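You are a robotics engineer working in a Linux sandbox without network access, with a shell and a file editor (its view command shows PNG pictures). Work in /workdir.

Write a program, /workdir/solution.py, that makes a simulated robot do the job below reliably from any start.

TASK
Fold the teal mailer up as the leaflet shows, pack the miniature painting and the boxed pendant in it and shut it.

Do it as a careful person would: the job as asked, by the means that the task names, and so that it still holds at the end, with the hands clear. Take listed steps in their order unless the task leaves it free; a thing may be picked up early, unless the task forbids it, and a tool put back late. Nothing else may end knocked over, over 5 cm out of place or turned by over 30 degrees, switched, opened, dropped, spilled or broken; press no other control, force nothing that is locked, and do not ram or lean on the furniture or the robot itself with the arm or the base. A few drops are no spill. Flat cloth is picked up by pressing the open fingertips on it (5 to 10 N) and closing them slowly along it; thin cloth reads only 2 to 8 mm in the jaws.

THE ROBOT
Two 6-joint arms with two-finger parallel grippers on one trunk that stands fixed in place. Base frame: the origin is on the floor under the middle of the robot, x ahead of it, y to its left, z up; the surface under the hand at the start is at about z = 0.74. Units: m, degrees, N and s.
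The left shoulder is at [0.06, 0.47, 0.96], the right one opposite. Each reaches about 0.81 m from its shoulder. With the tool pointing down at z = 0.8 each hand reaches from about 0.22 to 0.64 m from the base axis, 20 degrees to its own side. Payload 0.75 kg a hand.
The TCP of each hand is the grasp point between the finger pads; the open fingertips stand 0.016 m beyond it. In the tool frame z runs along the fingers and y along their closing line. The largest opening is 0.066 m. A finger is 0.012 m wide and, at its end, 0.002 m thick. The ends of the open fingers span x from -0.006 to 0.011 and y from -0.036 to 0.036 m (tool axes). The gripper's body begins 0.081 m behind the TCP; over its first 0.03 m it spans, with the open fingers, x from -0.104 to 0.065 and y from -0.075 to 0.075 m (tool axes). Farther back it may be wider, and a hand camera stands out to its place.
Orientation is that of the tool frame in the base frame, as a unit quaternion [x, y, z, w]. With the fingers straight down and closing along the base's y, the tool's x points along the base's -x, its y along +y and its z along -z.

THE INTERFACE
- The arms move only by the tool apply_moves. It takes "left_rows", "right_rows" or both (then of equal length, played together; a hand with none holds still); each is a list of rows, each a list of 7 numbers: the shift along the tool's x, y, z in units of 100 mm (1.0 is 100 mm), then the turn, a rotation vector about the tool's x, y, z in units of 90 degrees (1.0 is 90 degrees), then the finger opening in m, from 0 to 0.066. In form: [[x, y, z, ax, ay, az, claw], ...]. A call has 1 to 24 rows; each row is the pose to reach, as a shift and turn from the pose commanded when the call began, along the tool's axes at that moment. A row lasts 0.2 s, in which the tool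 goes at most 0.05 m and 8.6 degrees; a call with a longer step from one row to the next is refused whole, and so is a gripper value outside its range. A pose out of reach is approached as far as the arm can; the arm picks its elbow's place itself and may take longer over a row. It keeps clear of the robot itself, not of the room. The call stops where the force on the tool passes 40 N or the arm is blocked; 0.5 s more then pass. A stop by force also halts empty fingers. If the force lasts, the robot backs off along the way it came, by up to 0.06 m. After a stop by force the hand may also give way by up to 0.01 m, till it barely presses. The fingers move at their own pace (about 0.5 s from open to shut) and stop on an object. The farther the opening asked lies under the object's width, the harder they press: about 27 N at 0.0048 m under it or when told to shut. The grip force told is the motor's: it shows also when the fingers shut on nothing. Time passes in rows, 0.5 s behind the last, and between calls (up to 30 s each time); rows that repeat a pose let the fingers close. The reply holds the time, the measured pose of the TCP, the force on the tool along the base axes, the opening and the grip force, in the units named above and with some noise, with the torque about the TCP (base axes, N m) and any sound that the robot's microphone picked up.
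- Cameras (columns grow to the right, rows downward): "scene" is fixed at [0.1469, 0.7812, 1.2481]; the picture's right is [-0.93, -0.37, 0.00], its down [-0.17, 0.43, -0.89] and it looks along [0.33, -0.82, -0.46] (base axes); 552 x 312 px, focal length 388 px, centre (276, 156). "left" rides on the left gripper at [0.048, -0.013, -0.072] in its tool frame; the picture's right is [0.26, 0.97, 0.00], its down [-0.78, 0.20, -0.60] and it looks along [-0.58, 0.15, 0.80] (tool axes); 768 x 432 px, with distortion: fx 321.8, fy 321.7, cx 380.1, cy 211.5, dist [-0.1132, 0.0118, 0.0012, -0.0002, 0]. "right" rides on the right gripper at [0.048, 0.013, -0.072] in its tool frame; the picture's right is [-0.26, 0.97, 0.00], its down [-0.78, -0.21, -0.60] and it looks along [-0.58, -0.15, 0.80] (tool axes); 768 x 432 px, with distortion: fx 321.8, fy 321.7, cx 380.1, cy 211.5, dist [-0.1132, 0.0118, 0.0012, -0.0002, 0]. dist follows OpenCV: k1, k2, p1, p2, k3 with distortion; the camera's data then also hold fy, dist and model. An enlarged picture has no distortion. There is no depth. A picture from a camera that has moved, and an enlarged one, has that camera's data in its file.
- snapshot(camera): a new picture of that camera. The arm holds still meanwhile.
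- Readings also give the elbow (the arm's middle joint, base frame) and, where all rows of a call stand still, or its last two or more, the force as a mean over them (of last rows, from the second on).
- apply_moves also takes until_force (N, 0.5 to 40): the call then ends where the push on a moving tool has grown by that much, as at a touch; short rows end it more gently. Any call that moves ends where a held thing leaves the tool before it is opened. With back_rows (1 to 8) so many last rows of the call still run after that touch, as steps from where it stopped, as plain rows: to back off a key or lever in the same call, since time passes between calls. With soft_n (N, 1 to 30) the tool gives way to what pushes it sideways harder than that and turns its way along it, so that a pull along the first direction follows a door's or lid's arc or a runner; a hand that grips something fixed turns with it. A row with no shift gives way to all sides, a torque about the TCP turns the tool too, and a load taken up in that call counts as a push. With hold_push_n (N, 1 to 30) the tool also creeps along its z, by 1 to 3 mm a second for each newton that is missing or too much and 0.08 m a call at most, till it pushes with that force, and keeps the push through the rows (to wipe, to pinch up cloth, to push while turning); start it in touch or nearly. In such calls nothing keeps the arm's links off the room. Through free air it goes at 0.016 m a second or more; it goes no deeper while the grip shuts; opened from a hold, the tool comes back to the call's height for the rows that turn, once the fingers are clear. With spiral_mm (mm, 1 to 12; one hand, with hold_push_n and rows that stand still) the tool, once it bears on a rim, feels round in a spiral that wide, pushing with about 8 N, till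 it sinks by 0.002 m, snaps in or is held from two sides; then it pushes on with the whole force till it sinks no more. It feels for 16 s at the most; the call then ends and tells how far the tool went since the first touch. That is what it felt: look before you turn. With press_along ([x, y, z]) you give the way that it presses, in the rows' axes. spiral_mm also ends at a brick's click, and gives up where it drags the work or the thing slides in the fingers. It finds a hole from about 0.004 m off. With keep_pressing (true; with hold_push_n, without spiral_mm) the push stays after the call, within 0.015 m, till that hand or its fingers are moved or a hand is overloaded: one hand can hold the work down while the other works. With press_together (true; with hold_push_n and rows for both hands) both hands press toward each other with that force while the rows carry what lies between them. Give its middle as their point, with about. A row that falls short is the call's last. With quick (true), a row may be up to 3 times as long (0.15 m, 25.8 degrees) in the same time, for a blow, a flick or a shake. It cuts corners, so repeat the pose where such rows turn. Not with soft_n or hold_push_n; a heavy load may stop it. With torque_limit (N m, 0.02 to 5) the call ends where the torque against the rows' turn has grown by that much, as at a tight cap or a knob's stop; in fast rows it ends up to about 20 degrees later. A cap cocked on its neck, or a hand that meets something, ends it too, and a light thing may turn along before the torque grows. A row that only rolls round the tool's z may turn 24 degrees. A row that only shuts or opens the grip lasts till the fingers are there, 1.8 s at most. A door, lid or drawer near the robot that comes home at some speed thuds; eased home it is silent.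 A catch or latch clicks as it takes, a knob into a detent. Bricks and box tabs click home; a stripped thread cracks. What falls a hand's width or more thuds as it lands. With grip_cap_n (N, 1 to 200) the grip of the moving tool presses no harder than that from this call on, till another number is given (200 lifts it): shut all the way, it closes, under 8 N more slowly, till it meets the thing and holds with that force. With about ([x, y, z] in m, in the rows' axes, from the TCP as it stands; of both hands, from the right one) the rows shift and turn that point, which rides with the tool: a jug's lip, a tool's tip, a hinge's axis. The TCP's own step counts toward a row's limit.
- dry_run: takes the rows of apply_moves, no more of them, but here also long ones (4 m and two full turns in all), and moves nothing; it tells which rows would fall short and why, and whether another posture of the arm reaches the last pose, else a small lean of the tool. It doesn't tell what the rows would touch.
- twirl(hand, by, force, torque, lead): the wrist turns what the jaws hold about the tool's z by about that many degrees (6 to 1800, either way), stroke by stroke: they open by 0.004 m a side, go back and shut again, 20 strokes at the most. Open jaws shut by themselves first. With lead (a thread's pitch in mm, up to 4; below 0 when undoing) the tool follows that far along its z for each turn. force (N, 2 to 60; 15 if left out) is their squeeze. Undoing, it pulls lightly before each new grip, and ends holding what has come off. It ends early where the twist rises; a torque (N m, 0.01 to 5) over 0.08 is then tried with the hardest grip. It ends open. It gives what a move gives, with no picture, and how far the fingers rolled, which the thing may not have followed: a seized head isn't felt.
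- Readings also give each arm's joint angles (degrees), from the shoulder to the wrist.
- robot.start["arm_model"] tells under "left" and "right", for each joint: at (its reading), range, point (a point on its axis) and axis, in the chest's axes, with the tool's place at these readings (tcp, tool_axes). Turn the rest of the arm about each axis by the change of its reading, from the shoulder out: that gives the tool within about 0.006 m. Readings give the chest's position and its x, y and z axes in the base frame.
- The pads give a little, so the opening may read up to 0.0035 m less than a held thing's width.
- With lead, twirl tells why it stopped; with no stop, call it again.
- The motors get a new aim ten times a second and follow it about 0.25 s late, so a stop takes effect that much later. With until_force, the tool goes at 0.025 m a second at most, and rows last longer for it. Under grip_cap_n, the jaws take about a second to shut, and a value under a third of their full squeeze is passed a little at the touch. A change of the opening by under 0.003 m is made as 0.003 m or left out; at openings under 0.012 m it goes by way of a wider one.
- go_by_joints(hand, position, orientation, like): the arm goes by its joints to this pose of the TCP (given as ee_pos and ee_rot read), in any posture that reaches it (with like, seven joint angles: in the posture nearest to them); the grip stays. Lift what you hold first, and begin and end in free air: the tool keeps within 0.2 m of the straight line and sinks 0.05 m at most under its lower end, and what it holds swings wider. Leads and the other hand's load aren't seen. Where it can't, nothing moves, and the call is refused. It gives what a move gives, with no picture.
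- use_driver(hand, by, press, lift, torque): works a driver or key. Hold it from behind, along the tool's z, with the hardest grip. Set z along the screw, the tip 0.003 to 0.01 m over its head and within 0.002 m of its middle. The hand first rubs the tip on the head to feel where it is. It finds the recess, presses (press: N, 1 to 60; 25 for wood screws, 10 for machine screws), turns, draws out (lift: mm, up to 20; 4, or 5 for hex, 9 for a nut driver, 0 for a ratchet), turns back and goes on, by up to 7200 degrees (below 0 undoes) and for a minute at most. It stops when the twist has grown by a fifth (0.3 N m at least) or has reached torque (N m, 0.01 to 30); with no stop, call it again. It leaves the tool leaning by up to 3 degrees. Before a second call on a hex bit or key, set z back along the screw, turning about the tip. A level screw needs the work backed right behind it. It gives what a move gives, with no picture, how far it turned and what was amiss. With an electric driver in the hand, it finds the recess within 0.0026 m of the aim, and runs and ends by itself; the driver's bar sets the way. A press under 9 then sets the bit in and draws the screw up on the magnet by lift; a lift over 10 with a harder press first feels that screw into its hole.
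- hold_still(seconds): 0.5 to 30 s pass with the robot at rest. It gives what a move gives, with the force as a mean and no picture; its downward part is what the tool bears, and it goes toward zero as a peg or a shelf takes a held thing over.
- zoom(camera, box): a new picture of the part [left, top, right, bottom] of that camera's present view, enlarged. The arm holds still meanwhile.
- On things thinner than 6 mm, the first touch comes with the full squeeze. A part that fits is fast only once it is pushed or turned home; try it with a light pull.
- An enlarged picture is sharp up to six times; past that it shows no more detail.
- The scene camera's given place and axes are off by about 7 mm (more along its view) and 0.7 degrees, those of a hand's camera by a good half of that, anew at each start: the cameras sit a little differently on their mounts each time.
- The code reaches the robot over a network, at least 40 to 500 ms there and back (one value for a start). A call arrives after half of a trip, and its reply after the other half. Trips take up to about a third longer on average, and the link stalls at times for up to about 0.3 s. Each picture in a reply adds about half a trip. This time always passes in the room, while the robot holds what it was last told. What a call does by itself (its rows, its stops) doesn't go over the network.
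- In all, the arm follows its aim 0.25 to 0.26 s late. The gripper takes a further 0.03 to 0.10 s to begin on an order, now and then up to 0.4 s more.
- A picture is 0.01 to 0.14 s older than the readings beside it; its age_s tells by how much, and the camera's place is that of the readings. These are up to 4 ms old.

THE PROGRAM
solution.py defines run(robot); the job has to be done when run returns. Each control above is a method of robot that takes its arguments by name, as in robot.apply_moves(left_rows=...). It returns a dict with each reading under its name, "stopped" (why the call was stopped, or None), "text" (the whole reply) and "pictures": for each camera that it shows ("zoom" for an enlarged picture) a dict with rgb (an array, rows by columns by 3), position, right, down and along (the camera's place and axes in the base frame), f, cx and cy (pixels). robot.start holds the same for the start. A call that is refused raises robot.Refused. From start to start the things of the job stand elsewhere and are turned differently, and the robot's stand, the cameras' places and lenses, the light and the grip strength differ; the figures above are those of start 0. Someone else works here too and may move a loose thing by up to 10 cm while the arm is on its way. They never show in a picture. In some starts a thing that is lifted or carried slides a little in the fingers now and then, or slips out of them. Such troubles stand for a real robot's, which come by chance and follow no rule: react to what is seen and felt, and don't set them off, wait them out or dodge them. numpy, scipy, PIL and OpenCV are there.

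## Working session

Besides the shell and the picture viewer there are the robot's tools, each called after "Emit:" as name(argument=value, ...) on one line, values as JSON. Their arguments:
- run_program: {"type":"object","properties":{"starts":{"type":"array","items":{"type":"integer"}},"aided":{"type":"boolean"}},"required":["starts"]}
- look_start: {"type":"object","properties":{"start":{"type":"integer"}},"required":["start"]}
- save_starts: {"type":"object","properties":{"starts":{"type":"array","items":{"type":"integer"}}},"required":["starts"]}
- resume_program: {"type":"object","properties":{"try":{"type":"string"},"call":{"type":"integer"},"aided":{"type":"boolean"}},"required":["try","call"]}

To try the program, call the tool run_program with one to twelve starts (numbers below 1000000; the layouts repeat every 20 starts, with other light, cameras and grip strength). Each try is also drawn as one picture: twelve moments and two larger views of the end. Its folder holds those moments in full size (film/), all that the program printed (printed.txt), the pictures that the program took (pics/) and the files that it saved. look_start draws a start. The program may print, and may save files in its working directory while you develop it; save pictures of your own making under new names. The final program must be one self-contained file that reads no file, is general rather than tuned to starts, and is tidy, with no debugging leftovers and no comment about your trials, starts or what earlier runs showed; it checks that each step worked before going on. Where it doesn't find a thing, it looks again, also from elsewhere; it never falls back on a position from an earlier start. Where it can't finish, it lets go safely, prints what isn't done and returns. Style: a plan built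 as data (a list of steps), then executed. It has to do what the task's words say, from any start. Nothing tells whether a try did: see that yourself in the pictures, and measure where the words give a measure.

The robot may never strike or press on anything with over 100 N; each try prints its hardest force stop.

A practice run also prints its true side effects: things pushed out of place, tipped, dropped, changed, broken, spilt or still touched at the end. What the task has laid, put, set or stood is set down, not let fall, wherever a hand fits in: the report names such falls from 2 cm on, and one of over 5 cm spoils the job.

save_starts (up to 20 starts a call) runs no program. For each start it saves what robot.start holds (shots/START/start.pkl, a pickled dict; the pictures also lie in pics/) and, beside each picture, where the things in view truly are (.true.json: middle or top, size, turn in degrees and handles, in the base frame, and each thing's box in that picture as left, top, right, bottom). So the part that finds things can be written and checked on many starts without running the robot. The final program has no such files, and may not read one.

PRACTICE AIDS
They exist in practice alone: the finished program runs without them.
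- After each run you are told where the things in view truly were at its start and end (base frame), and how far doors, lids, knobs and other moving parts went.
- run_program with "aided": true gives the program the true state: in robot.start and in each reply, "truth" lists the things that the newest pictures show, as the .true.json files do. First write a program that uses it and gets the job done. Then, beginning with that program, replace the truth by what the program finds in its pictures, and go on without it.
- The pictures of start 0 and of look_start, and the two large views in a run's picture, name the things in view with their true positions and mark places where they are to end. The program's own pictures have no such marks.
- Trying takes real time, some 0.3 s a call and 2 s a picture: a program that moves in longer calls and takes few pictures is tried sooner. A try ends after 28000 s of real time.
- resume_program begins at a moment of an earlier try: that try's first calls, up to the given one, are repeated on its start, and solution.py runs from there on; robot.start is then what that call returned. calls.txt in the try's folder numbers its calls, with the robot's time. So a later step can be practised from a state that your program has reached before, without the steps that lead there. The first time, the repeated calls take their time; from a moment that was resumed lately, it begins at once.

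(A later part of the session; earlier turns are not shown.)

```bash
cd /workdir; sed -n 305,860p dev/job.py
```

```text
    def is_bent(self, name, least):
        self.look()
        return self.mailer[name] >= least

    def is_lifted(self, name, x, y, least):
        self.look()
        return self.mailer.point(name, x, y)[2] >= TABLE + least / 1000

    # The front and back wall

    def crease_front_wall(self):
        hand = self.worker(-self.lead, 'front')
        box, edge, way = hand.box, (32, -110.3, -1), heading(100)
        self.fly((hand, box.at(120, -80, 110), box.tool(270, 4, 0, -1), OPEN))
        self.doubt(['front wall'], 7, range(0, 31, 3))
        self.catch(hand, edge[:2], 270, box.tool(270, 4, 0, -1), 13 * way)
        for angle, force in ((8, 13), (16, 13), (22, 12.7), (28, 11.8)):
            self.braced(hand, (box.at(swung(FRONT_HINGE, edge, angle)), None, None, box.along(way) * force), speed=0.004)
        self.braced(hand, (box.at(swung(FRONT_HINGE, edge, 20)),), (box.at(32, -120, 12),), speed=0.005)
        self.go(hand, (box.at(32, -120, 50),))
        self.withdraw(hand)

    def fold_front_wall(self):
        hand = self.worker(-self.lead, 'front')
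        box, start = hand.box, min(self.mailer['front wall'], 55)
        overlap = min(swung(FRONT_HINGE, (32, -110.3, 0), start)[2] - 3, 7)

        def stop(angle):
            point = (swung(FRONT_HINGE, (32, -110.3, 0), angle) - overlap * Z if angle < 90 else
                     swung(FRONT_HINGE, (32, overlap - 108.4, 0), angle))
            force = 2 if angle == start else np.interp(angle, [45, 60, 90, 150], [6, 5, 4.5, 2])
            return (box.at(point), box.tool(270, np.interp(angle, [60, 90], [4, 0]), np.interp(angle, [45, 100], [0, 20]), -1),
                    np.interp(angle, [80, 110], [OPEN, 0.03]), box.along(force * Y))

        p, R, *_ = stop(start)
        hand.lead_with(R, box.along(-Y))
        self.fly((hand, box.at(120, -80, 110), R, OPEN))
        self.fly((hand, p + box.along(0, -0.009, 0.04)))
        self.fly((hand, p + box.along(0, -0.009, 0.006)))
        self.go(hand, (p + box.along(0, -0.008, 0),), speed=0.005)
        self.doubt(['front wall'], 83, range(0, 106, 3))
        self.loose |= {'left front ear', 'right front ear'}
        for angle in np.arange(start, 58, 10):
            self.braced(hand, stop(angle), speed=0.005)
        self.track(hand, map(stop, (*range(65, 140, 10), 141, 144)), 0.006, 10)
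        self.dwell(9)
        self.braced(hand, *[stop(angle)[:3] for angle in (130, 110, 90, 75)], speed=0.01)
        self.go(hand, (hand.aim() + box.along(0, -0.01, 0.05),))
        self.withdraw(hand)

    def behind_lid(self, box, angle, force=0, overlap=15):
        """The stop at which a finger behind the lid wing's edge holds back wall and lid at this angle."""
        point = (swung(BACK_HINGE, (97, 196.8, 0), angle) - overlap * Z if angle < 90 else
                 swung(BACK_HINGE, (97, 196.8 - overlap, 0), angle))
        R = box.tool(np.interp(angle, [10, 70], [70, 90]), np.interp(angle, [0, 25, 50, 90, 100, 135], [6, 10, 10, 0, 0, 12]),
                     np.interp(angle, [20, 90], [-12, -25]), 1)
        return (box.at(point), R, np.interp(angle, [105, 130], [OPEN, 0.03]),
                box.along(heading(np.interp(angle, [20, 70], [248, 262]))) * force)

    def reach_behind_lid(self, hand, angle):
        box = hand.box
        p, R, *_ = self.behind_lid(box, angle)
        hand.lead_with(R, box.along(Y))
        self.fly((hand, box.at(200, 60, 130), R, OPEN))
        self.fly((hand, p + box.along(0.05, 0, 0.02)))
        self.fly((hand, p))

    def crease_back_wall(self):
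        hand = self.worker(self.lead, 'middle')
        box, edge, way = hand.box, (95, 197.5, -1), heading(248)

        def stop(angle, force):
            sag = min(2.8, 2.1 * (angle / 22) ** 2)     # the lid bows at its hinge
            return box.at(swung(BACK_HINGE, edge, angle) - sag * Y), None, None, box.along(way) * force

        self.fly((hand, box.at(170, 120, 110), box.tool(70, 6, -12, 1), OPEN))
        self.doubt(['back wall'], 3, range(0, 25, 3))
        self.loose.add('lid')
        self.catch(hand, edge[:2], 70, box.tool(70, 6, -12, 1), 8 * way)
        for angle, force in ((8, 8), (16, 7.5), (22, 6.6), (28, 6)):
            self.braced(hand, stop(angle, force), speed=0.006)
        for angle, force in ((32, 5.5), (16, 3.5)):
            self.dwell(2)
            self.braced(hand, stop(angle, force), speed=0.006)
        self.braced(hand, (box.at(100, 208, 28),), speed=0.008)
        self.go(hand, (box.at(130, 205, 70),))
        self.withdraw(hand)

    def lift_back_wall(self):
        hand = self.worker(self.lead, 'middle')
        box, overlap = hand.box, np.clip(1000 * (self.mailer.point('lid', 0, 196.8)[2] - TABLE), 2, 15)
        self.fly((hand, box.at(170, 120, 110), box.tool(70, 6, -12, 1), OPEN))
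        self.doubt(['back wall'], 30, range(0, 61, 3))
        self.catch(hand, (97, 196.8), 70, box.tool(70, 6, -12, 1), 4 * heading(248))
        for angle in range(15, 80, 10):
            self.braced(hand, self.behind_lid(box, angle, np.interp(angle, [30, 45, 75], [5, 3, 1.5]),
                                              np.interp(angle, [45, 65], [overlap, 15])), speed=0.008)
        self.braced(hand, *[self.behind_lid(box, angle) for angle in (60, 45, 30)], speed=0.015)
        self.go(hand, (hand.aim() + box.along(0.06, 0, 0.03),))
        self.withdraw(hand)

    def fold_back_wall(self):
        hand = self.worker(self.lead, 'wall')
        box, start = hand.box, min(self.mailer['back wall'], 70)
        self.reach_behind_lid(hand, start - 6)
        self.doubt(['back wall'], 81, range(0, 106, 3))
        self.loose |= {'left back ear', 'right back ear'}
        for angle in (*np.arange(start + 12, 132, 14), 138, 144, 150):
            self.braced(hand, self.behind_lid(box, angle, np.interp(angle, [45, 60, 120, 145], [1, 1.3, 1, 0.5])), speed=0.012)
        self.dwell(12)
        self.braced(hand, *[self.behind_lid(box, angle) for angle in (130, 115, 100, 88, 78)], speed=0.015)
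        self.go(hand, (hand.aim() + box.along(0.06, 0, 0.03),))
        self.withdraw(hand)

    def is_upright(self, wall):
        return self.is_bent(wall, 79.5) and wall not in self.dragged

    def straighten_front_wall(self, side):
        hand = self.worker(side, 'inside')
        box = hand.box
        self.fly((hand, box.at(190, -30, 90), box.lean(-20, 44, -79), 0.0))
        self.fly((hand, box.at(135, -85, 50)))
        self.fly((hand, box.at(76, -82, 28)))
        self.doubt(['front wall'], 84, range(60, 97, 3))
        self.go(hand, (box.at(76, -59, 28), None, None, box.along(2 * Y)), speed=0.006, rest=1)
        self.dragged.discard('front wall')
        self.go(hand, (box.at(76, -80, 28),), (box.at(150, -85, 60),), speed=0.015)
        self.withdraw(hand)

    def straighten_back_wall(self, side):
        hand = self.worker(side, 'inside')
        box = hand.box
        self.reach_behind_lid(hand, 62)
        self.doubt(['back wall'], 82, range(60, 97, 3))
        self.go(hand, self.behind_lid(box, 78, 0.3), self.behind_lid(box, 92, 0.5), speed=0.012, rest=1)
        self.dragged.discard('back wall')
        self.go(hand, self.behind_lid(box, 75), (self.behind_lid(box, 75)[0] + box.along(0.06, 0, 0.03),), speed=0.02)
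        self.withdraw(hand)

    def lid_pose(self):
        """Where the lid's hinge is, and how far the lid tips toward the front."""
        wall = self.mailer['back wall']
        return np.array([0, 51.6 + 58.8 * cos(wall), 1.5 + 58.8 * sin(wall)]), wall + self.mailer['lid'] - 90

    def lid_is_clear(self):
        """Whether a side that is being raised will pass the lid's wing."""
        self.look()
        return self.hands[1].box.local(self.mailer.point('lid', 0, 165))[1] > 52

    def straighten_lid(self, side):
        hand = self.worker(side, 'inside')
        box, (hinge, start) = hand.box, self.lid_pose()

        def stop(angle, force=0):
            return box.at(hinge + 78 * up(angle) + 4 * up(angle + 90) + 84 * X), None, None, box.along(Y) * force

        self.fly((hand, box.at(170, -20, 150), box.lean(-70, 33, -90), 0.0))
        self.fly((hand, stop(start + 12)[0]))
        self.doubt(['lid'], 3, range(-15, 22, 3))
        self.go(hand, stop(0, 1.5), stop(-12, 2), stop(-24, 2), speed=0.008)
        self.dwell(3)
        self.go(hand, stop(start + 12), (box.at(170, -20, 150),), speed=0.015)
        self.withdraw(hand)

    # The ears and the sides

    def fold_ear(self, side, end):
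        hand = self.worker(side, 'inside')
        box, name, wall, front = hand.box, f'{hand.name} {end} ear', f'{end} wall', end == 'front'
        sign, slope = -1 if front else 1, self.mailer[wall]
        first, last = np.array([(-20, 44, -79), (3, 43, -160)] if front else [(25, 47, -11), (-25, 49, -117)], float)
        upward, inward = np.array([0, sign * cos(slope), sin(slope)]), np.array([0, -sign * sin(slope), cos(slope)])

        def stop(angle, off=0, force=0):
            out = sin(angle) * X - cos(angle) * inward
            off += np.interp(angle, [0, 40, 80, 152], [8, 5, 4, 6] if front else [6, 4, 4, 6])
            point = [85, 51.5 * sign, 1.5] + 15 * upward + 37 * (cos(angle) * X + sin(angle) * inward) + off * out
            return box.at(point), box.lean(*(first + (last - first) * np.clip(angle / 152, 0, 1))), 0.0, -box.along(out) * force

        p, R, *_ = stop(-12, 6) if front else stop(-10, 3)
        self.fly((hand, box.at(200, 0, 110), R, 0.0))
        self.fly((hand, p + box.along(0.045, -0.007 if front else 0.002, 0.035)))
        self.fly((hand, p))
        self.doubt([wall], slope - 8, slope + np.arange(-21, 7, 3))
        self.doubt([name], 92, range(-15, 121, 3))
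        self.dragged.add(wall)
        self.go(hand, stop(0, 0, 1), *[stop(angle, 0, 2) for angle in range(15, 80, 15)], speed=0.008)
        self.go(hand, *[stop(angle, 0, 1.8) for angle in (90, 105, 120, 135, 150, 154)], speed=0.008)
        self.dwell(6)
        self.go(hand, *[stop(angle, 2) for angle in (130, 110, 90)], stop(80, 5), (box.at(150, 10 * sign, 70),), speed=0.015)
        self.watch_side(hand)

    def crease_side(self, side):
        hand = self.worker(side, 'inside')
        box, edge, way = hand.box, (211, -26, -1), heading(182)
        self.fly((hand, box.at(215, -20, 100), box.tool(0, 7, -6, -1), OPEN))
        self.doubt(side_hinges(hand)[1:], 8, np.arange(0, 25, 1.5))
        self.catch(hand, edge[:2], 0, box.tool(0, 7, -6, -1), 9 * way)
        for angle in (10, 20, 30, 39, 48):
            push = box.along(way) * np.interp(angle, [25, 48], [9, 5])
            self.braced(hand, (box.at(swung(INNER_HINGE, edge, angle)), None, None, push), speed=0.005)
        self.braced(hand, (box.at(swung(INNER_HINGE, edge, 30)), None, None, box.along(way)), (box.at(222, -26, 25),),
                    (box.at(235, -26, 60),), speed=0.01)
        self.watch_side(hand)

    def roll_side(self, side):
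        """Raise the outer wall, roll the inner wall over the ears and pinch it home."""
        hand = self.hands[side]
        box, (outer, top, inner) = hand.box, side_hinges(hand)
        rolled, half_rolled = self.is_rolled(side), self.mailer[top] + self.mailer[inner] > 52
        self.clicks_before.setdefault(side, self.clicks)

        def tool(lean):
            return box.tool(0, lean, np.interp(lean, [0, 1, 6, 30], [-23, -25, -25, -3]), -1)

        def stop(angle, radius, lean, force, gap=None):
            out, over = np.array([cos(angle), 0, sin(angle)]), np.clip(angle - 30, angle / 3, 90)
            point = swung(((88.3, 0, 60.4), -Y), (88.3, -4 - 3 * (angle > 120), 67.4), over) + radius * np.cross(out, Y) + 2.5 * out
            return box.at(point), tool(lean), gap or min(OPEN, (90.5 - point[0]) / cos(lean) / 1000), -box.along(out) * force

        if not rolled:
            self.worker(side, 'inside')
        self.doubt([outer, top, inner], (90, 89, 89), SIDE_ANGLES)
        self.dragged |= {'front wall', 'back wall'}
        if rolled:
            self.release()
            self.fly((hand, box.at(85, -25, 90), tool(0), 0.04))
            self.go(hand, (box.at(85, -8, 45),), (box.at(85, -4, 14),), speed=0.015)
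        else:
            if not half_rolled:
                self.scoop_side(hand)
                radius = 4      # the tip has to press close to the hinge, or the wrong crease gives
                for force in (2.5, 1.5, 1.5):
                    self.braced(hand, stop(32, radius, 36, force, 0.022), speed=0.004)
                    short = 1000 * (stop(32, 5.4, 36, 0)[0] - hand.tip()) @ box.along(-sin(32), 0, cos(32))
                    if abs(short) < 1.4:
                        break
                    radius += np.clip(short, -2, 3)
                for angle, farther, lean, force in ((45, 1, 34, 8), (65, 3, 29, 10)):
                    self.braced(hand, stop(angle, radius + farther, lean, force, 0.022), speed=0.004)
                first = [(90, 8.5, 24, 9), (105, 12, 21, 8)]
            else:
                hand.lead_with(tool(35), box.along(X))
                self.fly((hand, box.at(190, -4, 70), tool(35), OPEN))
                self.go(hand, (box.at(150, -4, 30),), (box.at(120, -4, 34),), (box.at(91, -4, 36), None, None, box.along(-2 * X)), speed=0.008)
                hand.finger, first = -hand.finger, [(90, 4, 22, 8), (100, 5, 20, 18), (110, 9, 19, 12)]
            for row in (*first, (118, 17, 18, 6), (133, 30, 12, 3.5)):
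                self.braced(hand, stop(*row), speed=0.006)
            self.release()
            for row in ((145, 42, 6, 2), (152, 50, 1, 1)):
                self.go(hand, stop(*row), speed=0.006)
        self.seat_side(hand, tool(0))
        if self.is_rolled(side):
            self.press_side(hand)

    def scoop_side(self, hand):
        box = hand.box
        hand.lead_with(box.tool(0, 0, -5, -1), box.along(-X))
        self.fly((hand, box.at(240, -4, 60), box.tool(0, 36, -5, -1), 0.0))
        self.fly((hand, box.at(230, -4, 16)))
        self.fly((hand, box.at(224, -4, 6)))
        self.braced(hand, (box.at(207, -4, 6), None, None, box.along(-X)), speed=0.005)
        for angle, radius, lean in ((10, 116, 38), (20, 113, 42), (40, 110, 45), (60, 104, 45), (75, 92, 42), (88, 80, 38)):
            self.braced(hand, (box.at(swung(SIDE_HINGE, (88.3 + radius, -4, -1), angle)), box.tool(0, lean, -5, -1),
                               0.022 * (angle > 70), box.along(-2, 0, 0.6)), speed=0.01)

    def seat_side(self, hand, R):
        """Pinch the double wall shut and slide the grip down, which draws the tab into its slot."""
        box, clicks = hand.box, self.clicks
        hand.lead_with(R, box.along(X))
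        for height in (11, 10, 9, 9, 9, 9):
            self.go(hand, (box.at(90, -4, height), R, 0.0), rest=3)
            if hand.opening < 0.012:
                break
            self.go(hand, (None, None, hand.opening + 0.004), rest=1)
        else:
            raise Trouble(f'the {hand.name} inner wall is jammed')
        for grip, push in ((9, 10), (12, 17)):
< truncated lines 280-283 >
...  self.go(hand, (None,))
        hand.finger, hand.gap, hand.goal = 0, 0.009, (hand.pose()[0], R)
        self.go(hand, (None, None, 0.02), (None, None, OPEN), rest=3, grip_cap_n=200)
        self.go(hand, (box.at(92, -6, 45),), (box.at(98, -15, 110),), speed=0.012)
        self.watch_side(hand)

    def press_side(self, hand):
        box = hand.box
        self.fly((hand, box.at(110, -30, 100), box.tool(90, -22, 0, -1), 0.0))
        self.fly((hand, box.at(83, -5, 76)))
        self.go(hand, (box.at(83, -4, 64),), speed=0.004)
        self.go(hand, (None, None, None, -16 * Z), rest=2)
        self.go(hand, (None,), (box.at(86, -20, 85),), (box.at(120, -40, 110),))
        self.withdraw(hand)

    def is_rolled(self, side):
        self.look()
        outer, top, inner = side_hinges(self.hands[side])
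        return self.mailer[outer] > (66 if self.has_clicked(side) else 74) and self.mailer[top] + self.mailer[inner] > 116

    def has_clicked(self, side):
        return self.clicks > self.clicks_before.get(side, np.inf)

    def is_locked(self, side):
        """Whether the side stands rolled and its tab was heard to click."""
        if not (self.is_rolled(side) and self.has_clicked(side)):
            return False
        fixed = [*side_hinges(self.hands[side]), *(f'{HAND_OF[side]} {end} ear' for end in ('front', 'back'))]
        self.mailer.bend(fixed, [90, 92, 87, 89, 89])
        self.loose -= set(fixed)
        self.dragged.clear()
        return True

    # The contents and the lid

    def fold_wing(self, side):
        """Sweep the wing round with one finger, then pinch it against the lid, so that it stays square."""
        hand = self.worker(side, 'box')
        box, name = hand.box, f'{hand.name} lid wing'
        lid, R = box.local(self.mailer.point('lid', 0, 162))[1] - 1.5, box.tool(90, 0, -72, 1)

        def stop(angle):
            out = np.array([sin(angle), cos(angle), 0])
            give = np.interp(angle, [0, 15, 20, 60, 90, 120], [4, -4.5, -4.5, -0.8, 0, 2])
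            point = np.array([77.2 + 44 * cos(angle), lid + give - 44 * sin(angle), 112]) + 1.5 * out
            gap = min(OPEN, (lid + np.interp(angle, [90, 120], [25, 4]) - point[1]) / 1000)
            return box.at(point), R, gap, -3 * box.along(out * [1, angle < 90, 1])

        angles = [angle for angle in (0, 15, 35, 55, 75, 95, 115, 135) if angle > min(self.mailer[name], 80) - 25]
        first = box.at(119, lid + 14, 112) if angles[0] == 0 else stop(angles[0])[0]
        hand.lead_with(R, box.along(-Y))
        self.fly((hand, first + box.along(0.05, 0, 0.013), R, OPEN))
        self.fly((hand, first))
        self.doubt([name], 94, range(0, 121, 3))
        for angle in angles:
            self.braced(hand, stop(angle), speed=0.008)
        self.go(hand, (box.at(24, lid - 21.3, 112), None, 0.0233), speed=0.008)
        self.go(hand, (box.at(26, lid - 6, 112), None, 0.007), speed=0.005, rest=6)
        self.go(hand, (box.at(26, lid - 26, 112), None, 0.04), (box.at(28, lid - 40, 112), None, OPEN), speed=0.006)
        self.go(hand, (box.at(58, lid - 57, 112),), speed=0.006)
        self.go(hand, (box.at(140, lid - 57, 125),))
        self.withdraw(hand)

    def is_packed(self, name):
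        """Whether the item lies in the mailer and leaves room for what is still to come."""
        item = self.items[name]
        self.release()
        self.look()
        if item.floor == TABLE:
            self.find(item)
        return item.floor > TABLE and (abs(self.hands[1].box.local(item.centre)[0] - self.slots[item]) < 12
                                       or all(other.floor > TABLE for other in self.items.values()))

    def pack(self, name):
        item, box = self.items[name], self.hands[1].box
        hand, x, outside = self.hands[1 if box.local(item.centre)[0] > 0 else -1], self.slots[item], item.floor == TABLE
        if outside and not self.is_handy(item):
            return self.move_aside(name)
        self.pick(hand, item, box.lean(*REACHING_IN))
        self.go(hand, (hand.aim() + 0.07 * Z,), speed=0.015)
        if outside:
            self.fly((hand, box.at(130 * hand.side, -60, 95), box.lean(*REACHING_IN)))
            self.look()
        self.fly((hand, box.at(x, -30, 93), box.tool(0, -8 * np.sign(x), -REACHING_IN[1], 1)))    # leaning off the side wall
        self.fly((hand, box.at(x, -6, 79)))
        self.go(hand, (box.at(x, -4, 50),), (box.at(x, 2, 23),), speed=0.012)
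        self.set_down(hand, box.at(x, 2, 6.5))
        self.go(hand, (box.at(x, -1, 35),), (box.at(x, -25, 95),), speed=0.02)
        self.peek(hand, item)

    def lid_worker(self):
        """The hand nearer the lid, once the other one backs the mailer; and the lid's pose."""
        return self.worker(-1 if self.mailer.point('lid', 0, 110)[1] > 0.025 else 1, 'behind'), *self.lid_pose()

    def bend_tuck_flap(self):
        hand, hinge, lid = self.lid_worker()
        box, start = hand.box, max(0, self.mailer['tuck flap'])

        def stop(angle, radius=22, gap=0.003, down=0):
            tilt = lid + min(5, angle / 3)
            R = box.axes @ turn(X, angle + tilt) @ box.axes.T @ box.tool(90, 0, -22, -1)
            return box.at(hinge + 99.5 * up(tilt) + radius * up(angle + tilt) + (0.4 * radius - 3.8) * X), R, gap, -down * Z

        self.fly((hand, box.at(150, 20, 240), stop(start)[1], 0.03))
        self.fly((hand, *stop(start, 70, 0.03)[:3]))
        self.fly((hand, *stop(start, 22, 0.03)[:3]))
        self.doubt(['lid'], self.mailer['lid'], range(-9, 16, 3))
        self.doubt(['tuck flap'], 47, range(0, 91, 3))
        hand.squeeze = 0.004
        self.go(hand, stop(start), rest=3)
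        self.go(hand, stop(start, down=5.5))
        for last in (30, 60, 87):
            if last > start:
                self.go(hand, *[stop(angle, down=5.5) for angle in (last - 20, last - 10, last) if angle > start])
        self.dwell(3)
        self.go(hand, *[stop(angle, down=3) for angle in (77, 67, 57)], stop(47))
        hand.squeeze = 0.0
        self.go(hand, stop(47, 22, 0.02), rest=1)
        self.go(hand, stop(47, 75, 0.02))
        self.go(hand, (hand.aim() + box.along(0.1, 0, 0.02),))
        self.withdraw(hand)

    def shut_lid(self):
        """Wedge lid and tuck flap between the open fingers, lower the flap in behind the front wall, press the lid home."""
        hand, hinge, start = self.lid_worker()
        box, hinge, tuck = hand.box, hinge + 2 * X, self.mailer['tuck flap']

        def wedge(lid, flap, radius=45, slack=0, share=1):
            arm, lean = radius * up(lid + flap) + 1.5 * up(lid + flap - 90), np.interp(lid, [5, 16, 54, 60], [0, 6, 25, 27])
            gap = (1.5 - arm @ up(lid - 90)) / cos(lid - lean) + slack
            push = -4.5 * up(lid + flap - 90) - 2.8 * up(lid - 90) * (slack < 10)
            return box.at(hinge + 99.5 * up(lid) + arm), box.tool(90, -lean, -15, -1), min(OPEN, gap / 1000), share * box.along(push)

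        def on_top(lid, lean, force):
            return (box.at(hinge + 61 * up(lid) + 1.5 * up(lid - 90)), box.tool(90, -lean, -15, -1), OPEN,
                    -box.along(up(lid - 90)) * force)

        tucked_in = start > 62 and start + tuck > 164
        p, R, *_ = on_top(min(start, 85), 6, 0) if tucked_in else wedge(start, tuck)
        hand.lead_with(R, box.along(Y if tucked_in else -Y))
        self.fly((hand, p + box.along(0.13, 0, 0.05), R, OPEN))
        self.fly((hand, p + box.along(0.01, 0, 0.05)))
        self.fly((hand, p + 0.008 * Z))
        self.doubt(['lid', 'tuck flap'], (91, 88), LID_ANGLES)
        if not tucked_in:
            bending = [(min(start + more, max(start - more, 46)), flap, *rest) for more, flap, *rest in
                       ((2, 60, 45, 30, 0.3), (3, 80, 45, 15, 0.8), (5, 98, 45, 4), (8, 109)) if flap > tuck]
            lowering = [row for row in ((16, 109), (25, 110), (35, 111, 44), (44, 113, 42), (50, 115, 40), (56, 115, 37),
                                        (61, 115, 35), (66, 115, 31)) if row[0] > min(start + 8, 46)]
            self.track(hand, [wedge(*row) for row in bending + lowering], 0.007, 4, 0.012)
            if hand.tip()[2] - hand.aim()[2] > 0.008:
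                self.go(hand, wedge(50, 115, 40), wedge(35, 100, 45, 10, 0), wedge(30, 70, 50, 30, 0), speed=0.007)
                raise Trouble('the tuck flap is caught on the front wall')
            self.track(hand, [wedge(72, 108, 23, 3, 0.8)], 0.005, 4)
            hand.finger *= -1
        self.track(hand, [on_top(78, 6, 4), on_top(85, 4, 5), on_top(90, 2, 6)], 0.005, 4)
        self.go(hand, on_top(91, 2, 10))
        self.dwell(8)
        self.lid_sank = hand.tip()[2] - hand.aim()[2] < 0.005
        self.go(hand, (None,), (hand.aim() + 0.08 * Z,), speed=0.01)
        self.withdraw(hand)
        self.release()

    def is_shut(self):
        self.look()
        return self.lid_sank and self.mailer['back wall'] + self.mailer['lid'] > 172

    # Running the plan

    def relax(self, hand):
        """Bring the command back to where the hand has got to."""
        hand.finger, hand.gap = 0, hand.load.width if hand.load else max(hand.opening, 0)
        hand.goal, hand.push = forward(hand.side, hand.command, hand.trim), np.zeros(3)
        self.go(hand, (hand.tip(), hand.pose()[1]), speed=0.015, spin=4)

    def let_go(self, hand):
        item = hand.load
        if item:
            place = self.parking_place(hand, item)
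            self.go(hand, (np.r_[hand.aim()[:2], TABLE + 0.09],), speed=0.015)
            self.fly((hand, place + 0.09 * Z))
            self.go(hand, (place + 0.02 * Z,), speed=0.015)
            self.set_down(hand, place)
        elif hand is not self.holder and hand.gap > 0.0015:
            hand.squeeze = 0.0
            self.go(hand, (None, None, min(OPEN, hand.gap + 0.03)), rest=2, grip_cap_n=200)

    def back_off(self, hand):
        back = hand.aim() - 0.07 * hand.goal[1][:, 2]
        back[0] = max(back[0], min(hand.aim()[0], 0.3))
        self.go(hand, (back,), (np.maximum(back, [0.28, -1, TABLE + 0.1]),), speed=0.012)

    def recover(self):
        """Let go of everything, setting down what is carried, and take the hands to their lookouts."""
        for hand in sorted(set(self.hands.values()) - self.watching, key=lambda hand: hand is self.holder):
            for move in (self.relax, self.let_go, self.back_off):
                with suppress(Trouble):
                    move(hand)
            if hand.load:
                raise Trouble(f'the {hand.load.name} cannot be set down')
            self.withdraw(hand)
        self.holder = None

    def carry_out(self, step):
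        """Work at a step till its test is met; tell whether it is."""
        for attempt in range(step.tries + 1):
            try:
                if set(self.hands.values()) - self.watching - {self.holder} and self.surveyed:
                    self.recover()
                if step.test[0](self, *step.test[1:]):
                    return True
                if attempt == step.tries:
                    break
                if step.place and not self.lies_at(step.place, 0.022 if attempt < 2 else 0.01):
                    self.drag(step.place)
                for helpful in step.first:
                    self.carry_out(helpful)
                step.action[0](self, *step.action[1:])
            except (Trouble, self.robot.Refused) as trouble:
                print(f'{step.text}: {trouble}')
        return False


# A step's action is repeated till its test is met. Before each try the mailer is drawn to its place, and the steps
# listed as first are seen to.
Step = namedtuple('Step', 'text action test place tries needed first', defaults=(None, 5, True, ()))
CONTENTS = ('miniature painting', 'boxed pendant')


def make_plan():
    def fold(text, action, hinge, least, place=None, **more):
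        return Step(text, action, (Job.is_bent, hinge, least), place, **more)

    clear_away = [Step(f'move the {name} out of the way', (Job.move_aside, name), (Job.lies_ready, name)) for name in CONTENTS]
    centre = Step('draw the mailer to the middle', (Job.drag, 'home'), (Job.lies_at, 'home'), tries=3, needed=False)
    plan = [Step('find the things', (Job.survey,), (lambda job: job.surveyed,)),
            *clear_away,
            Step('lay the mailer straight', (Job.drag, 'flat'), (Job.lies_at, 'flat'), tries=7, needed=False),
            fold('crease the front wall', (Job.crease_front_wall,), 'front wall', 3.5, 'flat'),
            fold('fold the front wall up', (Job.fold_front_wall,), 'front wall', 72, 'flat'),
            fold('firm up the front wall', (Job.fold_front_wall,), 'front wall', 81, 'flat', tries=2, needed=False),
            Step('crease the back wall', (Job.crease_back_wall,), (Job.is_lifted, 'lid', 0, 197, 3), 'flat', needed=False),
            fold('lift the back wall', (Job.lift_back_wall,), 'back wall', 18, 'flat'),
            fold('fold the back wall up', (Job.fold_back_wall,), 'back wall', 68, 'flat'),
            centre,
            fold('firm up the back wall', (Job.fold_back_wall,), 'back wall', 80, 'home', tries=2, needed=False)]
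    plan += [fold(f'fold the {HAND_OF[side]} {end} ear in', (Job.fold_ear, side, end), f'{HAND_OF[side]} {end} ear', 76, 'home')
             for side in (1, -1) for end in ('back', 'front')]
    plan += clear_away
    for side in (-1, 1):
        word = HAND_OF[side]
        upright = [Step('set the front wall upright', (Job.straighten_front_wall, side), (Job.is_upright, 'front wall'), tries=2),
                   Step('set the back wall upright', (Job.straighten_back_wall, side), (Job.is_upright, 'back wall'), tries=2),
                   Step('set the lid upright', (Job.straighten_lid, side), (Job.lid_is_clear,), tries=2 * (side > 0))]
        plan += [Step(f'crease the {word} side', (Job.crease_side, side), (Job.is_lifted, f'{word} inner wall', side * 211, 0, 10), 'home'),
                 Step(f'roll the {word} side in', (Job.roll_side, side), (Job.is_locked, side), 'home', tries=6, first=upright)]
    plan.append(centre)
    plan += [fold(f'fold the {HAND_OF[side]} lid wing', (Job.fold_wing, side), f'{HAND_OF[side]} lid wing', 84) for side in (1, -1)]
    plan += [Step(f'pack the {name}', (Job.pack, name), (Job.is_packed, name), tries=7) for name in CONTENTS]
    return plan + [fold('bend the tuck flap', (Job.bend_tuck_flap,), 'tuck flap', 35),
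                   Step('shut the lid', (Job.shut_lid,), (Job.is_shut,))]


def run(robot):
    job, plan = Job(robot), make_plan()
    for number, step in enumerate(plan):
        if not job.carry_out(step) and step.needed:
            try:
                job.recover()
            except (Trouble, robot.Refused) as trouble:
                print(f'The hands could not be drawn clear: {trouble}')
            print('Not done:', '; '.join(later.text for later in plan[number:] if later.needed))
            return
    print('The mailer is folded, packed and shut.')
```

```bash
cd /workdir; cat dev/core.py
```

```text
"""Folds a roll-end mailer, packs two things in it and shuts it, with two soft arms and three cameras."""
import re
from collections import namedtuple
from contextlib import suppress
from itertools import cycle, product

import cv2
import numpy as np
from scipy.spatial.transform import Rotation as Rot

TABLE = 0.74
SIDE = {'left': -1, 'right': 1}
HAND_OF = {-1: 'left', 1: 'right'}
UPPER, FORE, WRIST, KINK = 0.30585, 0.3, 0.19973, np.radians(11.226)
TIP = np.array([0.0025, 0, 0.016])
STIFFNESS = np.array([70, 280, 350, 50, 100, 20.0])
OPEN = 0.066


class Trouble(Exception):
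    """A step cannot go on as planned."""


def turn(axis, deg):
    axis = np.array(axis, float)
    return Rot.from_rotvec(axis / np.linalg.norm(axis) * np.radians(deg)).as_matrix()


def rot_z(a):
    c, s = np.cos(a), np.sin(a)
    return np.array([[c, -s, 0], [s, c, 0], [0, 0, 1.0]])


def rot_y(a):
    c, s = np.cos(a), np.sin(a)
    return np.array([[c, 0, s], [0, 1.0, 0], [-s, 0, c]])


def yawed(deg):
    return rot_z(np.radians(deg))


def heading(deg):
    return yawed(deg)[:, 0]


def cos(deg):
    return np.cos(np.radians(deg))


def sin(deg):
    return np.sin(np.radians(deg))


def shoulder(side):
    return np.array([0.06, -0.47 * side, 0.96])


def rotation(vector):
    return cv2.Rodrigues(np.array(vector, float))[0]


def chain(side, q, trim=np.zeros(12)):
    """TCP place and axes, and a point and direction for each joint's axis.

    An arm's trim holds six joint offsets, its base's shift and turn, and its camera's shift and turn."""
    q = q + trim[:6]
    s, A = shoulder(side) + trim[6:9], rotation(trim[9:12]) @ rot_z(q[0])
    elbow = s + A @ rot_y(q[1] + KINK)[:, 2] * UPPER
    B = A @ rot_y(q[1] + q[2])
    wrist = elbow + B[:, 2] * FORE
    C = B @ rot_z(q[3])
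    R = C @ rot_y(q[4]) @ rot_z(q[5])
    return (wrist + R[:, 2] * WRIST, R, np.array([s, s, elbow, wrist, wrist, wrist]),
            np.array([A[:, 2], A[:, 1], A[:, 1], B[:, 2], C[:, 1], R[:, 2]]))


def forward(side, q, trim=np.zeros(12)):
    return chain(side, q, trim)[:2]


def inverse(side, p, R, trim=np.zeros(12)):
    base = rotation(trim[9:12])
    w, R = base.T @ (p - R[:, 2] * WRIST - shoulder(side) - trim[6:9]), base.T @ R
    c = (w @ w - UPPER ** 2 - FORE ** 2) / (2 * UPPER * FORE)
    if c > 0.995:
        raise Trouble(f'the {HAND_OF[side]} hand cannot reach {p.round(3)}')
    bend = np.arccos(c)
    q0 = np.arctan2(w[1], w[0])
    q1 = np.arctan2(np.hypot(w[0], w[1]), w[2]) - np.arctan2(FORE * np.sin(bend), UPPER + FORE * c) - KINK
    M = (rot_z(q0) @ rot_y(q1 + bend + KINK)).T @ R
    return np.array([q0, q1, bend + KINK, np.arctan2(M[1, 2], M[0, 2]),
                     np.arccos(np.clip(M[2, 2], -1, 1)), np.arctan2(M[2, 1], -M[2, 0])]) - trim[:6]


def friction_lag(q, way):
    """How far each joint trails its command, by the way (-1 to 1) it last moved."""
    load = 0.7 * np.sin(q[1] + KINK) + 0.3 * np.sin(q[1] + q[2])
    rising = np.array([.2, np.interp(load, [.4, .65, .8, .9], [.45, .3, .12, -.25]),
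                       np.interp(load, [.4, .65, .85], [.4, .5, 1]), .25, .25, .3])
    falling = np.array([-.2, np.interp(load, [.37, .62, .71, .85], [-.52, -1.05, -1.4, -2]),
                        np.interp(load, [.4, .65, .8, .9], [-.5, -.35, -.15, .15]), -.25, -.3, -.3])
    return np.radians((rising + falling) / 2 + (rising - falling) / 2 * way)


class Hand:
    """One soft arm. Goals are true fingertip poses; commands allow for joint offsets, friction and load."""

    def __init__(self, side):
        self.side, self.name = side, HAND_OF[side]
        self.trim = np.zeros(18)
        self.way = np.zeros(6)
        self.finger = 0         # the fingertip that goals refer to: -1 or 1 along tool y, 0 for their middle
        self.squeeze = 0.0      # how far the asked opening lies under the expected one
        self.gap = OPEN
        self.load = None        # the thing that it carries

    def read(self, reply):
        R = Rot.from_quat(reply[self.name + '_ee_rot']).as_matrix()
        self.q = inverse(self.side, np.array(reply[self.name + '_ee_pos']), R)
        self.opening = reply[self.name + '_finger_gap']

    def restart(self, command):
        """Take the measured pose as the goal."""
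        self.goal, self.push, self.command = self.pose(), np.zeros(3), command

    def pose(self):
        return forward(self.side, self.q, self.trim)

    def joints(self, p, R):
        return inverse(self.side, p, R, self.trim)

    def lead_with(self, R, way):
        """Refer goals to the fingertip that lies this way at these axes."""
        self.finger = int(np.sign(R[:, 1] @ way))

    def lever(self, gap=None):
        return TIP + [0, self.finger * (self.gap if gap is None else gap) / 2, 0]

    def tip(self):
        p, R = self.pose()
        return p + R @ self.lever()

    def aim(self):
        p, R = self.goal
        return p + R @ self.lever()

    def jacobian(self, q):
        p, R, points, axes = chain(self.side, q)
        return np.cross(axes, p + R @ self.lever() - points)

    def missing_push(self):
        """The further force that would bring the fingertip to its goal."""
        J = self.jacobian(self.q)
        return np.linalg.solve(J.T @ (J / STIFFNESS[:, None]), self.aim() - self.tip())

    def path(self, stops, speed=0.03, spin=6, rest=0):
        """Rows (tip, axes, gap, push) through stops given alike; None keeps a value, but drops a push."""
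        last, rows = (self.aim(), self.goal[1], self.gap, self.push), []
        for stop in stops:
            p0, R0, gap0, push0 = last
            p, R, gap, push = (list(stop) + [None] * 3)[:4]
            last = p, R, gap, push = (p0 if p is None else np.array(p, float), R0 if R is None else R,
                                      gap0 if gap is None else gap, np.zeros(3) if push is None else np.array(push, float))
            twist = Rot.from_matrix(R0.T @ R).as_rotvec()
            n = max(1, int(np.ceil(max(np.linalg.norm(p - p0) / speed, np.degrees(np.linalg.norm(twist)) / spin,
                                       np.linalg.norm((push - push0) * [1, 1, .25]) / 1.3))))
            rows += [(p0 + (p - p0) * t, R0 @ rotation(twist * t), gap0 + (gap - gap0) * t,
                      push0 + (push - push0) * t) for t in np.arange(1, n + 1) / n]
        return rows + rows[-1:] * rest

    def swing(self, p=None, R=None, gap=None):
        """Like path, through free air, turning the way that the joints allow."""
        p0 = self.aim()
        p, R, gap = p0 if p is None else p, self.goal[1] if R is None else R, self.gap if gap is None else gap
        qa, qb = self.joints(*self.goal), self.joints(p - R @ self.lever(gap), R)
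        n = 1 + int(max(np.degrees(np.abs(qb - qa)[[0, 3, 4, 5]]).max() / 6, np.linalg.norm(p - p0) / 0.03))
        return self.path([(p0 + (p - p0) * t, forward(self.side, qa + (qb - qa) * t, self.trim)[1],
                           self.gap + (gap - self.gap) * t) for t in np.arange(1, n + 1) / n], 0.035, 7)

    def states(self, rows):
        out, way = [], self.way
        before = self.joints(*self.goal)
        for p, R, gap, push in rows:
            goal = (p - R @ self.lever(gap), R)
            q = self.joints(*goal)
            way, before = np.clip(way + np.degrees(q - before) / 0.15, -1, 1), q
            out.append((q + friction_lag(q, way) + self.jacobian(q) @ push / STIFFNESS, gap, way, goal, push))
        return out

    def rows(self, states):
        origin, axes = forward(self.side, self.command)
        out = []
        for command, gap, *_ in states:
            p, R = forward(self.side, command)
            out.append([*map(float, axes.T @ (p - origin) * 10),
                        *map(float, Rot.from_matrix(axes.T @ R).as_rotvec() / (np.pi / 2)),
                        float(np.clip(gap - self.squeeze, 0, OPEN))])
        return out


class Arms:
    """Plays fingertip paths on one hand or both."""

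    def __init__(self, robot):
        self.robot = robot
        self.hands = {side: Hand(side) for side in HAND_OF}
        self.clicks = 0
        self.take(robot.start)
        for hand in self.hands.values():
            hand.restart(hand.q)

    def take(self, reply):
        self.clicks += len(re.findall(r'^heard:.*click', reply.get('text', ''), re.M))
        for hand in self.hands.values():
            if hand.name + '_ee_pos' in reply:
                hand.read(reply)
        return reply

    def dwell(self, seconds):
        self.take(self.robot.hold_still(seconds=seconds))

    def play(self, paths, **options):
        n = max(map(len, paths.values()))
        states = {hand: hand.states(rows + rows[-1:] * (n - len(rows))) for hand, rows in paths.items()}
        i = stops = 0
        while i < n:
            rows = {hand.name + '_rows': hand.rows(s[i:i + 24]) for hand, s in states.items()}
            reply = self.take(self.robot.apply_moves(**rows, **options))
            why = str(reply['stopped'] or '')
            i = min(n, i + (int(re.search(r'row (\d+)', why)[1]) if 'left the tool' in why else 24))
            for hand, s in states.items():
                hand.command, hand.gap, hand.way, hand.goal, hand.push = s[i - 1]
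                if why:
                    hand.command = hand.q
                if hand.load and hand.opening < hand.load.width - 0.01:
                    hand.load.state[:2] = hand.tip()[:2]
                    why, hand.load = f'the {hand.load.name} slipped out of the fingers', None
            if why and 'left the tool' not in why or 'out of reach' in reply['text']:
                for hand in self.hands.values():
                    if why and hand in states or re.search(rf'{hand.name} hand(\)| out of reach)', reply['text']):
                        hand.restart(hand.q)
                raise Trouble(why or 'a pose was out of reach')
            i -= bool(why) and i == n and stops < 3
            stops += bool(why)

    def go(self, hand, *stops, speed=0.03, spin=6, rest=0, **options):
        self.play({hand: hand.path(stops, speed, spin, rest)}, **options)

    def fly(self, *moves):
        """Each move is (hand, tip, axes, gap), through free air; what the hand trails by is then allowed for."""
        self.play({hand: hand.swing(*target) for hand, *target in moves})
        for hand, *_ in moves:
            hand.command = hand.command + 0.7 * (hand.q + friction_lag(hand.q, hand.way) - hand.command)
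```

```bash
cd /workdir; cat dev/bench.py
```

```text
ARM_SPREAD = np.r_[np.radians([2, 1, 1, 3.5, 2, 2]), np.repeat([0.004, 0.005, 0.004, 0.007], 3)]
SCENE_SPREAD = np.r_[np.full(12, 1e-4), np.repeat([0.008, 0.012], 3)]
# For the right hand: fingertip (x, distance to its side, height), the camera's heading, where to and how far it leans.
SURVEY_POSES = [((0.32, 0.14, 0.17), 15, 270, 0), ((0.32, 0.15, 0.10), 0, 270, 45), ((0.35, 0.19, 0.10), 75, 345, 45),
                ((0.42, 0.19, 0.14), 165, 180, 45), ((0.46, 0.23, 0.17), 195, 255, 45)]
LOOKOUTS = [(0.32, 0.20, 0.17), (0.28, 0.21, 0.12), (0.38, 0.24, 0.20)]
SIDE_LOOKOUT = (0.32, 0.26, 0.17)
ITEM_LOOKOUTS = [(0.30, 0.28, 0.20), (0.30, 0.42, 0.20), (0.42, 0.34, 0.20)]
ALL_OVER = list(product((0.3, 0.48), (-0.45, -0.27, -0.09, 0.09, 0.27, 0.45)))
REACHING_IN = (270, 19, 90)
# Ways to keep the mailer in place with one hand: its lean, its opening, how hard it presses down, and its way to the
# spot, which is the last point.
HOLDS = {'front': ((49, 36, 175), 0.0, 22, [(100, 0, 110), (6, 22, 60), (6, 22, 12), (6, 22, 3)]),
         'middle': ((-40, 4, 56), 0.0, 22, [(120, -10, 120), (2, -4, 80), (2, -4, 12), (2, -4, 3)]),
         'wall': ((12, 39, 137), 0.0, 22, [(160, -15, 120), (122, -12, 50), (122, -12, 12), (122, -12, 3)]),
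         'inside': ((-35, 10, 89), 0.0, 22, [(190, -22, 130), (56, -24, 90), (46, -10, 12), (46, -10, 3)]),
         'box': ((270, 17, 90), 0.05, 22, [(130, -40, 150), (9, -24, 90), (9, -3, 12), (9, 0, 3)]),
         'behind': ((30, 62, 108), 0.0, 0, [(170, 70, 100), (100, 85, 55), (8, 70, 45), (8, 56, 45)])}
CELL, CORNER = 0.004, np.array([0.1, -0.62])


def beside(hand, x, y, z):
    return np.array([x, -hand.side * y, TABLE + z])


def leaning(camera, toward, by):
    """Tool axes: fingers down, the camera at this heading, then the whole leant over."""
    return turn(heading(toward + 90), by) @ yawed(camera) @ np.diag([1, -1, -1.0])


def facing(tip, target):
    """Tool axes at which the camera sees the target clear of the fingers."""
    back = tip - target
    toward = np.degrees(np.arctan2(back[1], back[0]))
    return leaning(toward, toward, np.degrees(np.arccos(unit(back)[2])) - 6)


class Frame:
    """The mailer's axes for one hand, in mm and degrees: x toward that hand's side, y toward the lid."""

    def __init__(self, mailer, side):
        self.mailer, self.side = mailer, side

    @property
    def axes(self):
        return yawed(self.mailer.yaw) * [self.side, 1, 1]

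    def along(self, *vector):
        return self.axes @ np.ravel(vector)

    def at(self, *point):
        return self.mailer.centre + self.along(*point) / 1000

    def local(self, point):
        return self.axes.T @ (point - self.mailer.centre) * 1000

    def lean(self, toward, by, camera):
        return self.axes @ leaning(camera, toward, by) * [1, self.side, 1]

    def tool(self, line, back, aside, camera):
        """Closing along this heading, leant back toward it and aside (+90), the camera on that side (1) or not (-1)."""
        return (self.axes @ yawed(line) @ turn([0, 1, 0], back) @ turn([1, 0, 0], -aside) @ leaning(90 * camera, 0, 0)
                * [1, self.side, 1])


class Bench(Arms):
    """The arms, and what the cameras tell of the things before them."""

    def __init__(self, robot):
        super().__init__(robot)
        self.mailer = Thing('mailer', teal, 3, mailer_parts(), cut=True)
        self.items = {item.name: item for item in (Item('miniature painting', purple, 51, 76, 17),
                                                   Item('boxed pendant', pink, 52, 52, 18))}
        for hand in self.hands.values():
            hand.box = Frame(self.mailer, hand.side)
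        self.scene_trim = np.zeros(18)
        self.overview = View(robot.start['pictures']['scene'], self.scene_trim)
        self.holder = self.holding = None   # the hand that pins the mailer, and how
        self.watching = set()   # hands that wait at a lookout
        self.loose = set()      # hinges that may drift
        self.doubts = {}        # hinges that have been worked: the angles that they may now have
        self.fresh = False      # whether nothing has moved since the last look

    def play(self, paths, **options):
        self.watching -= set(paths)
        self.fresh = False
        super().play(paths, **options)

    def withdraw(self, *hands, lookout=LOOKOUTS[0], target=None):
        target = self.mailer.centre * [1, 0.5, 1] + [0.02, 0, 0.03] if target is None else target
        moves = []
        for hand in hands:
            hand.finger, hand.squeeze = 0, 0.0
            tip = beside(hand, *lookout)
            moves.append((hand, tip, facing(tip, target), OPEN))
        if moves:
            self.fly(*moves)
        self.watching |= set(hands)

    def watch_side(self, hand):
        self.withdraw(hand, lookout=SIDE_LOOKOUT, target=hand.box.at(130, 0, 0))

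    def release(self):
        hand, self.holder = self.holder, None
        if hand:
            self.go(hand, (None,), *[(hand.box.at(point),) for point in HOLDS[self.holding][3][2::-1]])
            self.withdraw(hand)

    def hand_view(self, hand):
        return View(self.take(self.robot.snapshot(camera=hand.name))['pictures'][hand.name], hand.trim, hand)

    def scene_view(self, thing, margin):
        """The scene camera's picture, enlarged round this thing."""
        uv = self.overview.pixels(thing.placed(thing.rims))
        pad = margin * self.overview.f / np.linalg.norm(thing.centre - self.overview.place)
        size = np.array(self.overview.rgb.shape[:0:-1])
        low = np.clip(uv.min(0) - pad, 0, size - 50)
        box = [int(v) for v in (*low, *np.clip(uv.max(0) + pad, low + 50, size))]
        return View(self.take(self.robot.zoom(camera='scene', box=box))['pictures']['zoom'], self.scene_trim)

    def find_blank(self, views):
        """Try the blank turned every way, and keep the pose that the first picture bears out best."""
        blank, found = self.mailer, []
        for yaw in range(-270, 90, 45):
            blank.state[:] = 0
            blank.state[:3] = 0.4, 0, np.radians(yaw)
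            blank.search(views, 0.24, 0.03, 15, 15)
            blank.search(views[:1], 0.048, 0.008, 18, 3)
            blank.fit(views[:1], self.spread(), (10, 5, 3))
            good, tried = blank.evidence(views[:1])
            found.append((good / max(tried, 100), *blank.state))
            views[0].settle(0)
        share, *blank.state[:] = max(found)
        blank.state[2] = (blank.state[2] + 1.5 * np.pi) % (2 * np.pi) - 1.5 * np.pi
        return share > 0.65

    def calibrate(self, views):
        """Learn the arms' and cameras' errors from pictures of the flat blank; tell whether they all agree."""
        blank, known = self.mailer, self.mailer.state.copy()
        trims = [(hand.trim, ARM_SPREAD) for hand in self.hands.values()] + [(self.scene_trim, SCENE_SPREAD)]

        def agrees(view):
            good, tried = blank.evidence([view])
            return good > 0.7 * tried > 30

        for view in views:
            blank.search([view], 0.056, 0.008, 12, 3)
            angle, seen_at = known[2] - blank.state[2], blank.centre
            blank.state[:] = known
            view.slip[:] = *(blank.centre + rot_z(angle) @ (view.place - seen_at) - view.place), 0, 0, angle
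            view.settle()
            blank.fit([view], np.full(len(known), 1e-4), (30, 20, 12, 6, 3), (0.03, 4))
        clear = [view for view in views if agrees(view)]
        if len(clear) < 7:
            return False
        blank.fit(clear, self.spread(), (4, 4), (0.005, 1), trims)
        blank.fit(clear, self.spread(), (4, 3), (0.0005, 0.15), trims)
        for view in views:
            view.settle(None if view in clear else 0)
        blank.fit(views, self.spread(), (8, 4, 3), (0.0005, 0.15), trims)
        self.overview.settle(0)
        sound = [view.side for view in views if agrees(view) and np.linalg.norm(view.slip[:3]) < 0.003]
        return 0 in sound and min(sound.count(side) for side in HAND_OF) >= 4

    def map_table(self, views):
        """Find the table's near edge, and for each place on it how far the bare top goes on."""
        grid = np.dstack([*(np.mgrid[:175, :310] * CELL + CORNER[:, None, None]), np.full((175, 310), TABLE)])
        covered = np.zeros(grid.shape[:2], np.uint8)
        for thing in (self.mailer, *self.items.values()):
            for part in range(len(thing.names)):
                cells = (thing.placed(thing.rims[thing.rims[:, 0] == part])[:, 1::-1] - CORNER[::-1]) / CELL
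                cv2.fillConvexPoly(covered, cv2.convexHull(np.int32(cells.round())), 1)
        covered = covered > 0
        near = ~covered & (np.linalg.norm(grid - self.mailer.centre - [0.05, 0, 0], axis=2) < 0.25)
        bare, seen = 0, 1e-6
        for view in views:
            uv = view.pixels(grid)
            r, g, b = (sample(channel, uv) for channel in view.rgb)
            shown = sample(1 - np.float32(view.machine), uv) > 0.99
            if (shown & near).sum() > 300:
                warmth = (r - b) / (r + g + b + 1)
                weight = shown / ((grid - view.place) ** 2).sum(2)
                bare, seen = bare + weight * (warmth > 0.55 * np.median(warmth[shown & near])), seen + weight
        blocked = cv2.morphologyEx(np.uint8((bare < 0.45 * seen) & ~covered), cv2.MORPH_OPEN, disc(15))
        _, labels, stats, _ = cv2.connectedComponentsWithStats(blocked)
        blocked = (labels > 0) & (stats[labels, cv2.CC_STAT_AREA] > 300)
        self.edge = CORNER[0] + CELL * np.median(blocked[:, 80:230].argmin(0))
        blocked[grid[..., 0] < self.edge + 0.05] = False
        self.room = cv2.distanceTransform(np.uint8(~blocked), cv2.DIST_L2, 5) * CELL

    def room_at(self, points):
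        return sample(self.room, ((points[..., :2] - CORNER) / CELL)[..., ::-1])

    def spread(self):
        return np.r_[0.02, 0.02, 0.1, [0.07 if name in self.loose else 0.003 for name in self.mailer.names[1:]]]

    def doubt(self, hinges, expected, options):
        """Note that these hinges are about to be worked, and at which angles they may end."""
        self.mailer.bend(hinges, expected)
        self.doubts[tuple(hinges)] = options
        self.loose |= set(hinges)

    def read_mailer(self, views):
        """Bring the mailer's state into line with these pictures, if they show it."""
        mailer, before, slip = self.mailer, self.mailer.state.copy(), (0.001, 0.2)
        open_hinges = [name for hinges in self.doubts for name in hinges]
        sure = ~mailer.carried(open_hinges)
        tipped = [mailer.names.index('back wall')] * bool(5 < mailer['back wall'] < 60)    # the lid outweighs the base
        for search, mailer.lying in product((None, (0.024, 0.004, 8, 2), (0.13, 0.01, 40, 5)), (0, *tipped)):
            if search:
                mailer.search(views, *search)
            mailer.fit(views, self.spread(), (12, 6, 3), slip, only=sure)
            good, tried = mailer.evidence(views, sure)
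            if good > 0.6 * tried > 25:
                break
            mailer.state[:], mailer.lying = before, 0
            for view in views:
                view.settle(0)
        else:
            return False
        for hinges in sorted(self.doubts, key=lambda names: mailer.names.index(names[0])):
            open_hinges = [name for name in open_hinges if name not in hinges]
            mailer.scan(views, hinges, self.doubts[hinges], ~mailer.carried(open_hinges))
        mailer.fit(views, self.spread(), (6, 3), slip)
        self.doubts, mailer.lying = {}, 0
        return True

    def look(self):
        """Find the mailer and its angles anew, from other lookouts too if need be."""
        for again, lookout in enumerate(LOOKOUTS):
            if self.fresh:
                return
            watchers = [hand for hand in self.hands.values() if hand in self.watching]
            if again:
                self.withdraw(*watchers, lookout=lookout)
            views = [self.scene_view(self.mailer, 0.12 if again else 0.04), *map(self.hand_view, watchers)]
            self.fresh = self.read_mailer(views)
        if not self.fresh:
            raise Trouble('the mailer cannot be made out')

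    def is_inside(self, item):
        return (abs(self.hands[1].box.local(item.centre)[:2]) < [85, 52]).all()

    def read_item(self, item, views, reach, spots=()):
        """Find the item where it was, or within this reach of there or of these spots, on the table or in the mailer."""
        best = before = 0.6, item.state.copy(), item.floor
        for spot in (None, before[1][:2], *spots):
            if spot is not None:
                item.state[:2] = spot
                item.search(views, reach, 0.012, item.symmetry / 2, 30)
                item.search(views, 0.012, 0.003, 24, 6)
            item.floor = TABLE + self.mailer.thickness * self.is_inside(item)
            for radii in ((32, 16, 8), (8, 4)):
                item.fit(views, [0.01, 0.01, 0.2], radii, (0.001, 0.2))
                good, tried = item.evidence(views, radius=4)
                for view in views:
                    view.settle(0)
            share = good / max(tried, 50) * min(1, item.cover(views) + 0.3)
            alone = all(np.linalg.norm(item.centre - other.centre) > 0.035 for other in self.items.values() if other is not item)
            if alone and share > best[0]:
                best = share, item.state.copy(), item.floor
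            item.state[:] = before[1]
        _, item.state[:], item.floor = best
        return best is not before

    def find(self, item):
        """Look for the item where it was, then all over the table from several places, then in the mailer."""
        before = item.state.copy()
        if self.read_item(item, [self.scene_view(item, 0.12)], 0.12):
            if np.linalg.norm(item.state[:2] - before[:2]) < 0.02:
                item.state[:] = before
            return
        self.release()
        views, free = [], list(self.hands.values())
        for place in ITEM_LOOKOUTS:
            self.fly(*[(hand, beside(hand, *place), leaning(180, 0, 0), OPEN) for hand in free])
            views += map(self.hand_view, free)
            found = self.read_item(item, views, 0.096, ALL_OVER)
            if found:
                break
        self.withdraw(*free)
        if not found and self.mailer['back wall'] > 45:
            self.fly((free[0], free[0].box.at(125, -60, 120), free[0].box.lean(*REACHING_IN)))
            found = self.peek(free[0], item)
        if not found:
            raise Trouble(f'the {item.name} cannot be found')

    def peek(self, hand, item):
        """Look into the mailer from above; tell whether the item is there."""
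        self.fly((hand, hand.box.at(15, -24, 116), hand.box.lean(*REACHING_IN), OPEN))
        if not self.is_inside(item):
            item.state[:2] = self.mailer.state[:2]
        found = self.read_item(item, [self.hand_view(hand)], 0.06)
        self.fly((hand, hand.box.at(100, -50, 140)))
        self.withdraw(hand)
        return found
```

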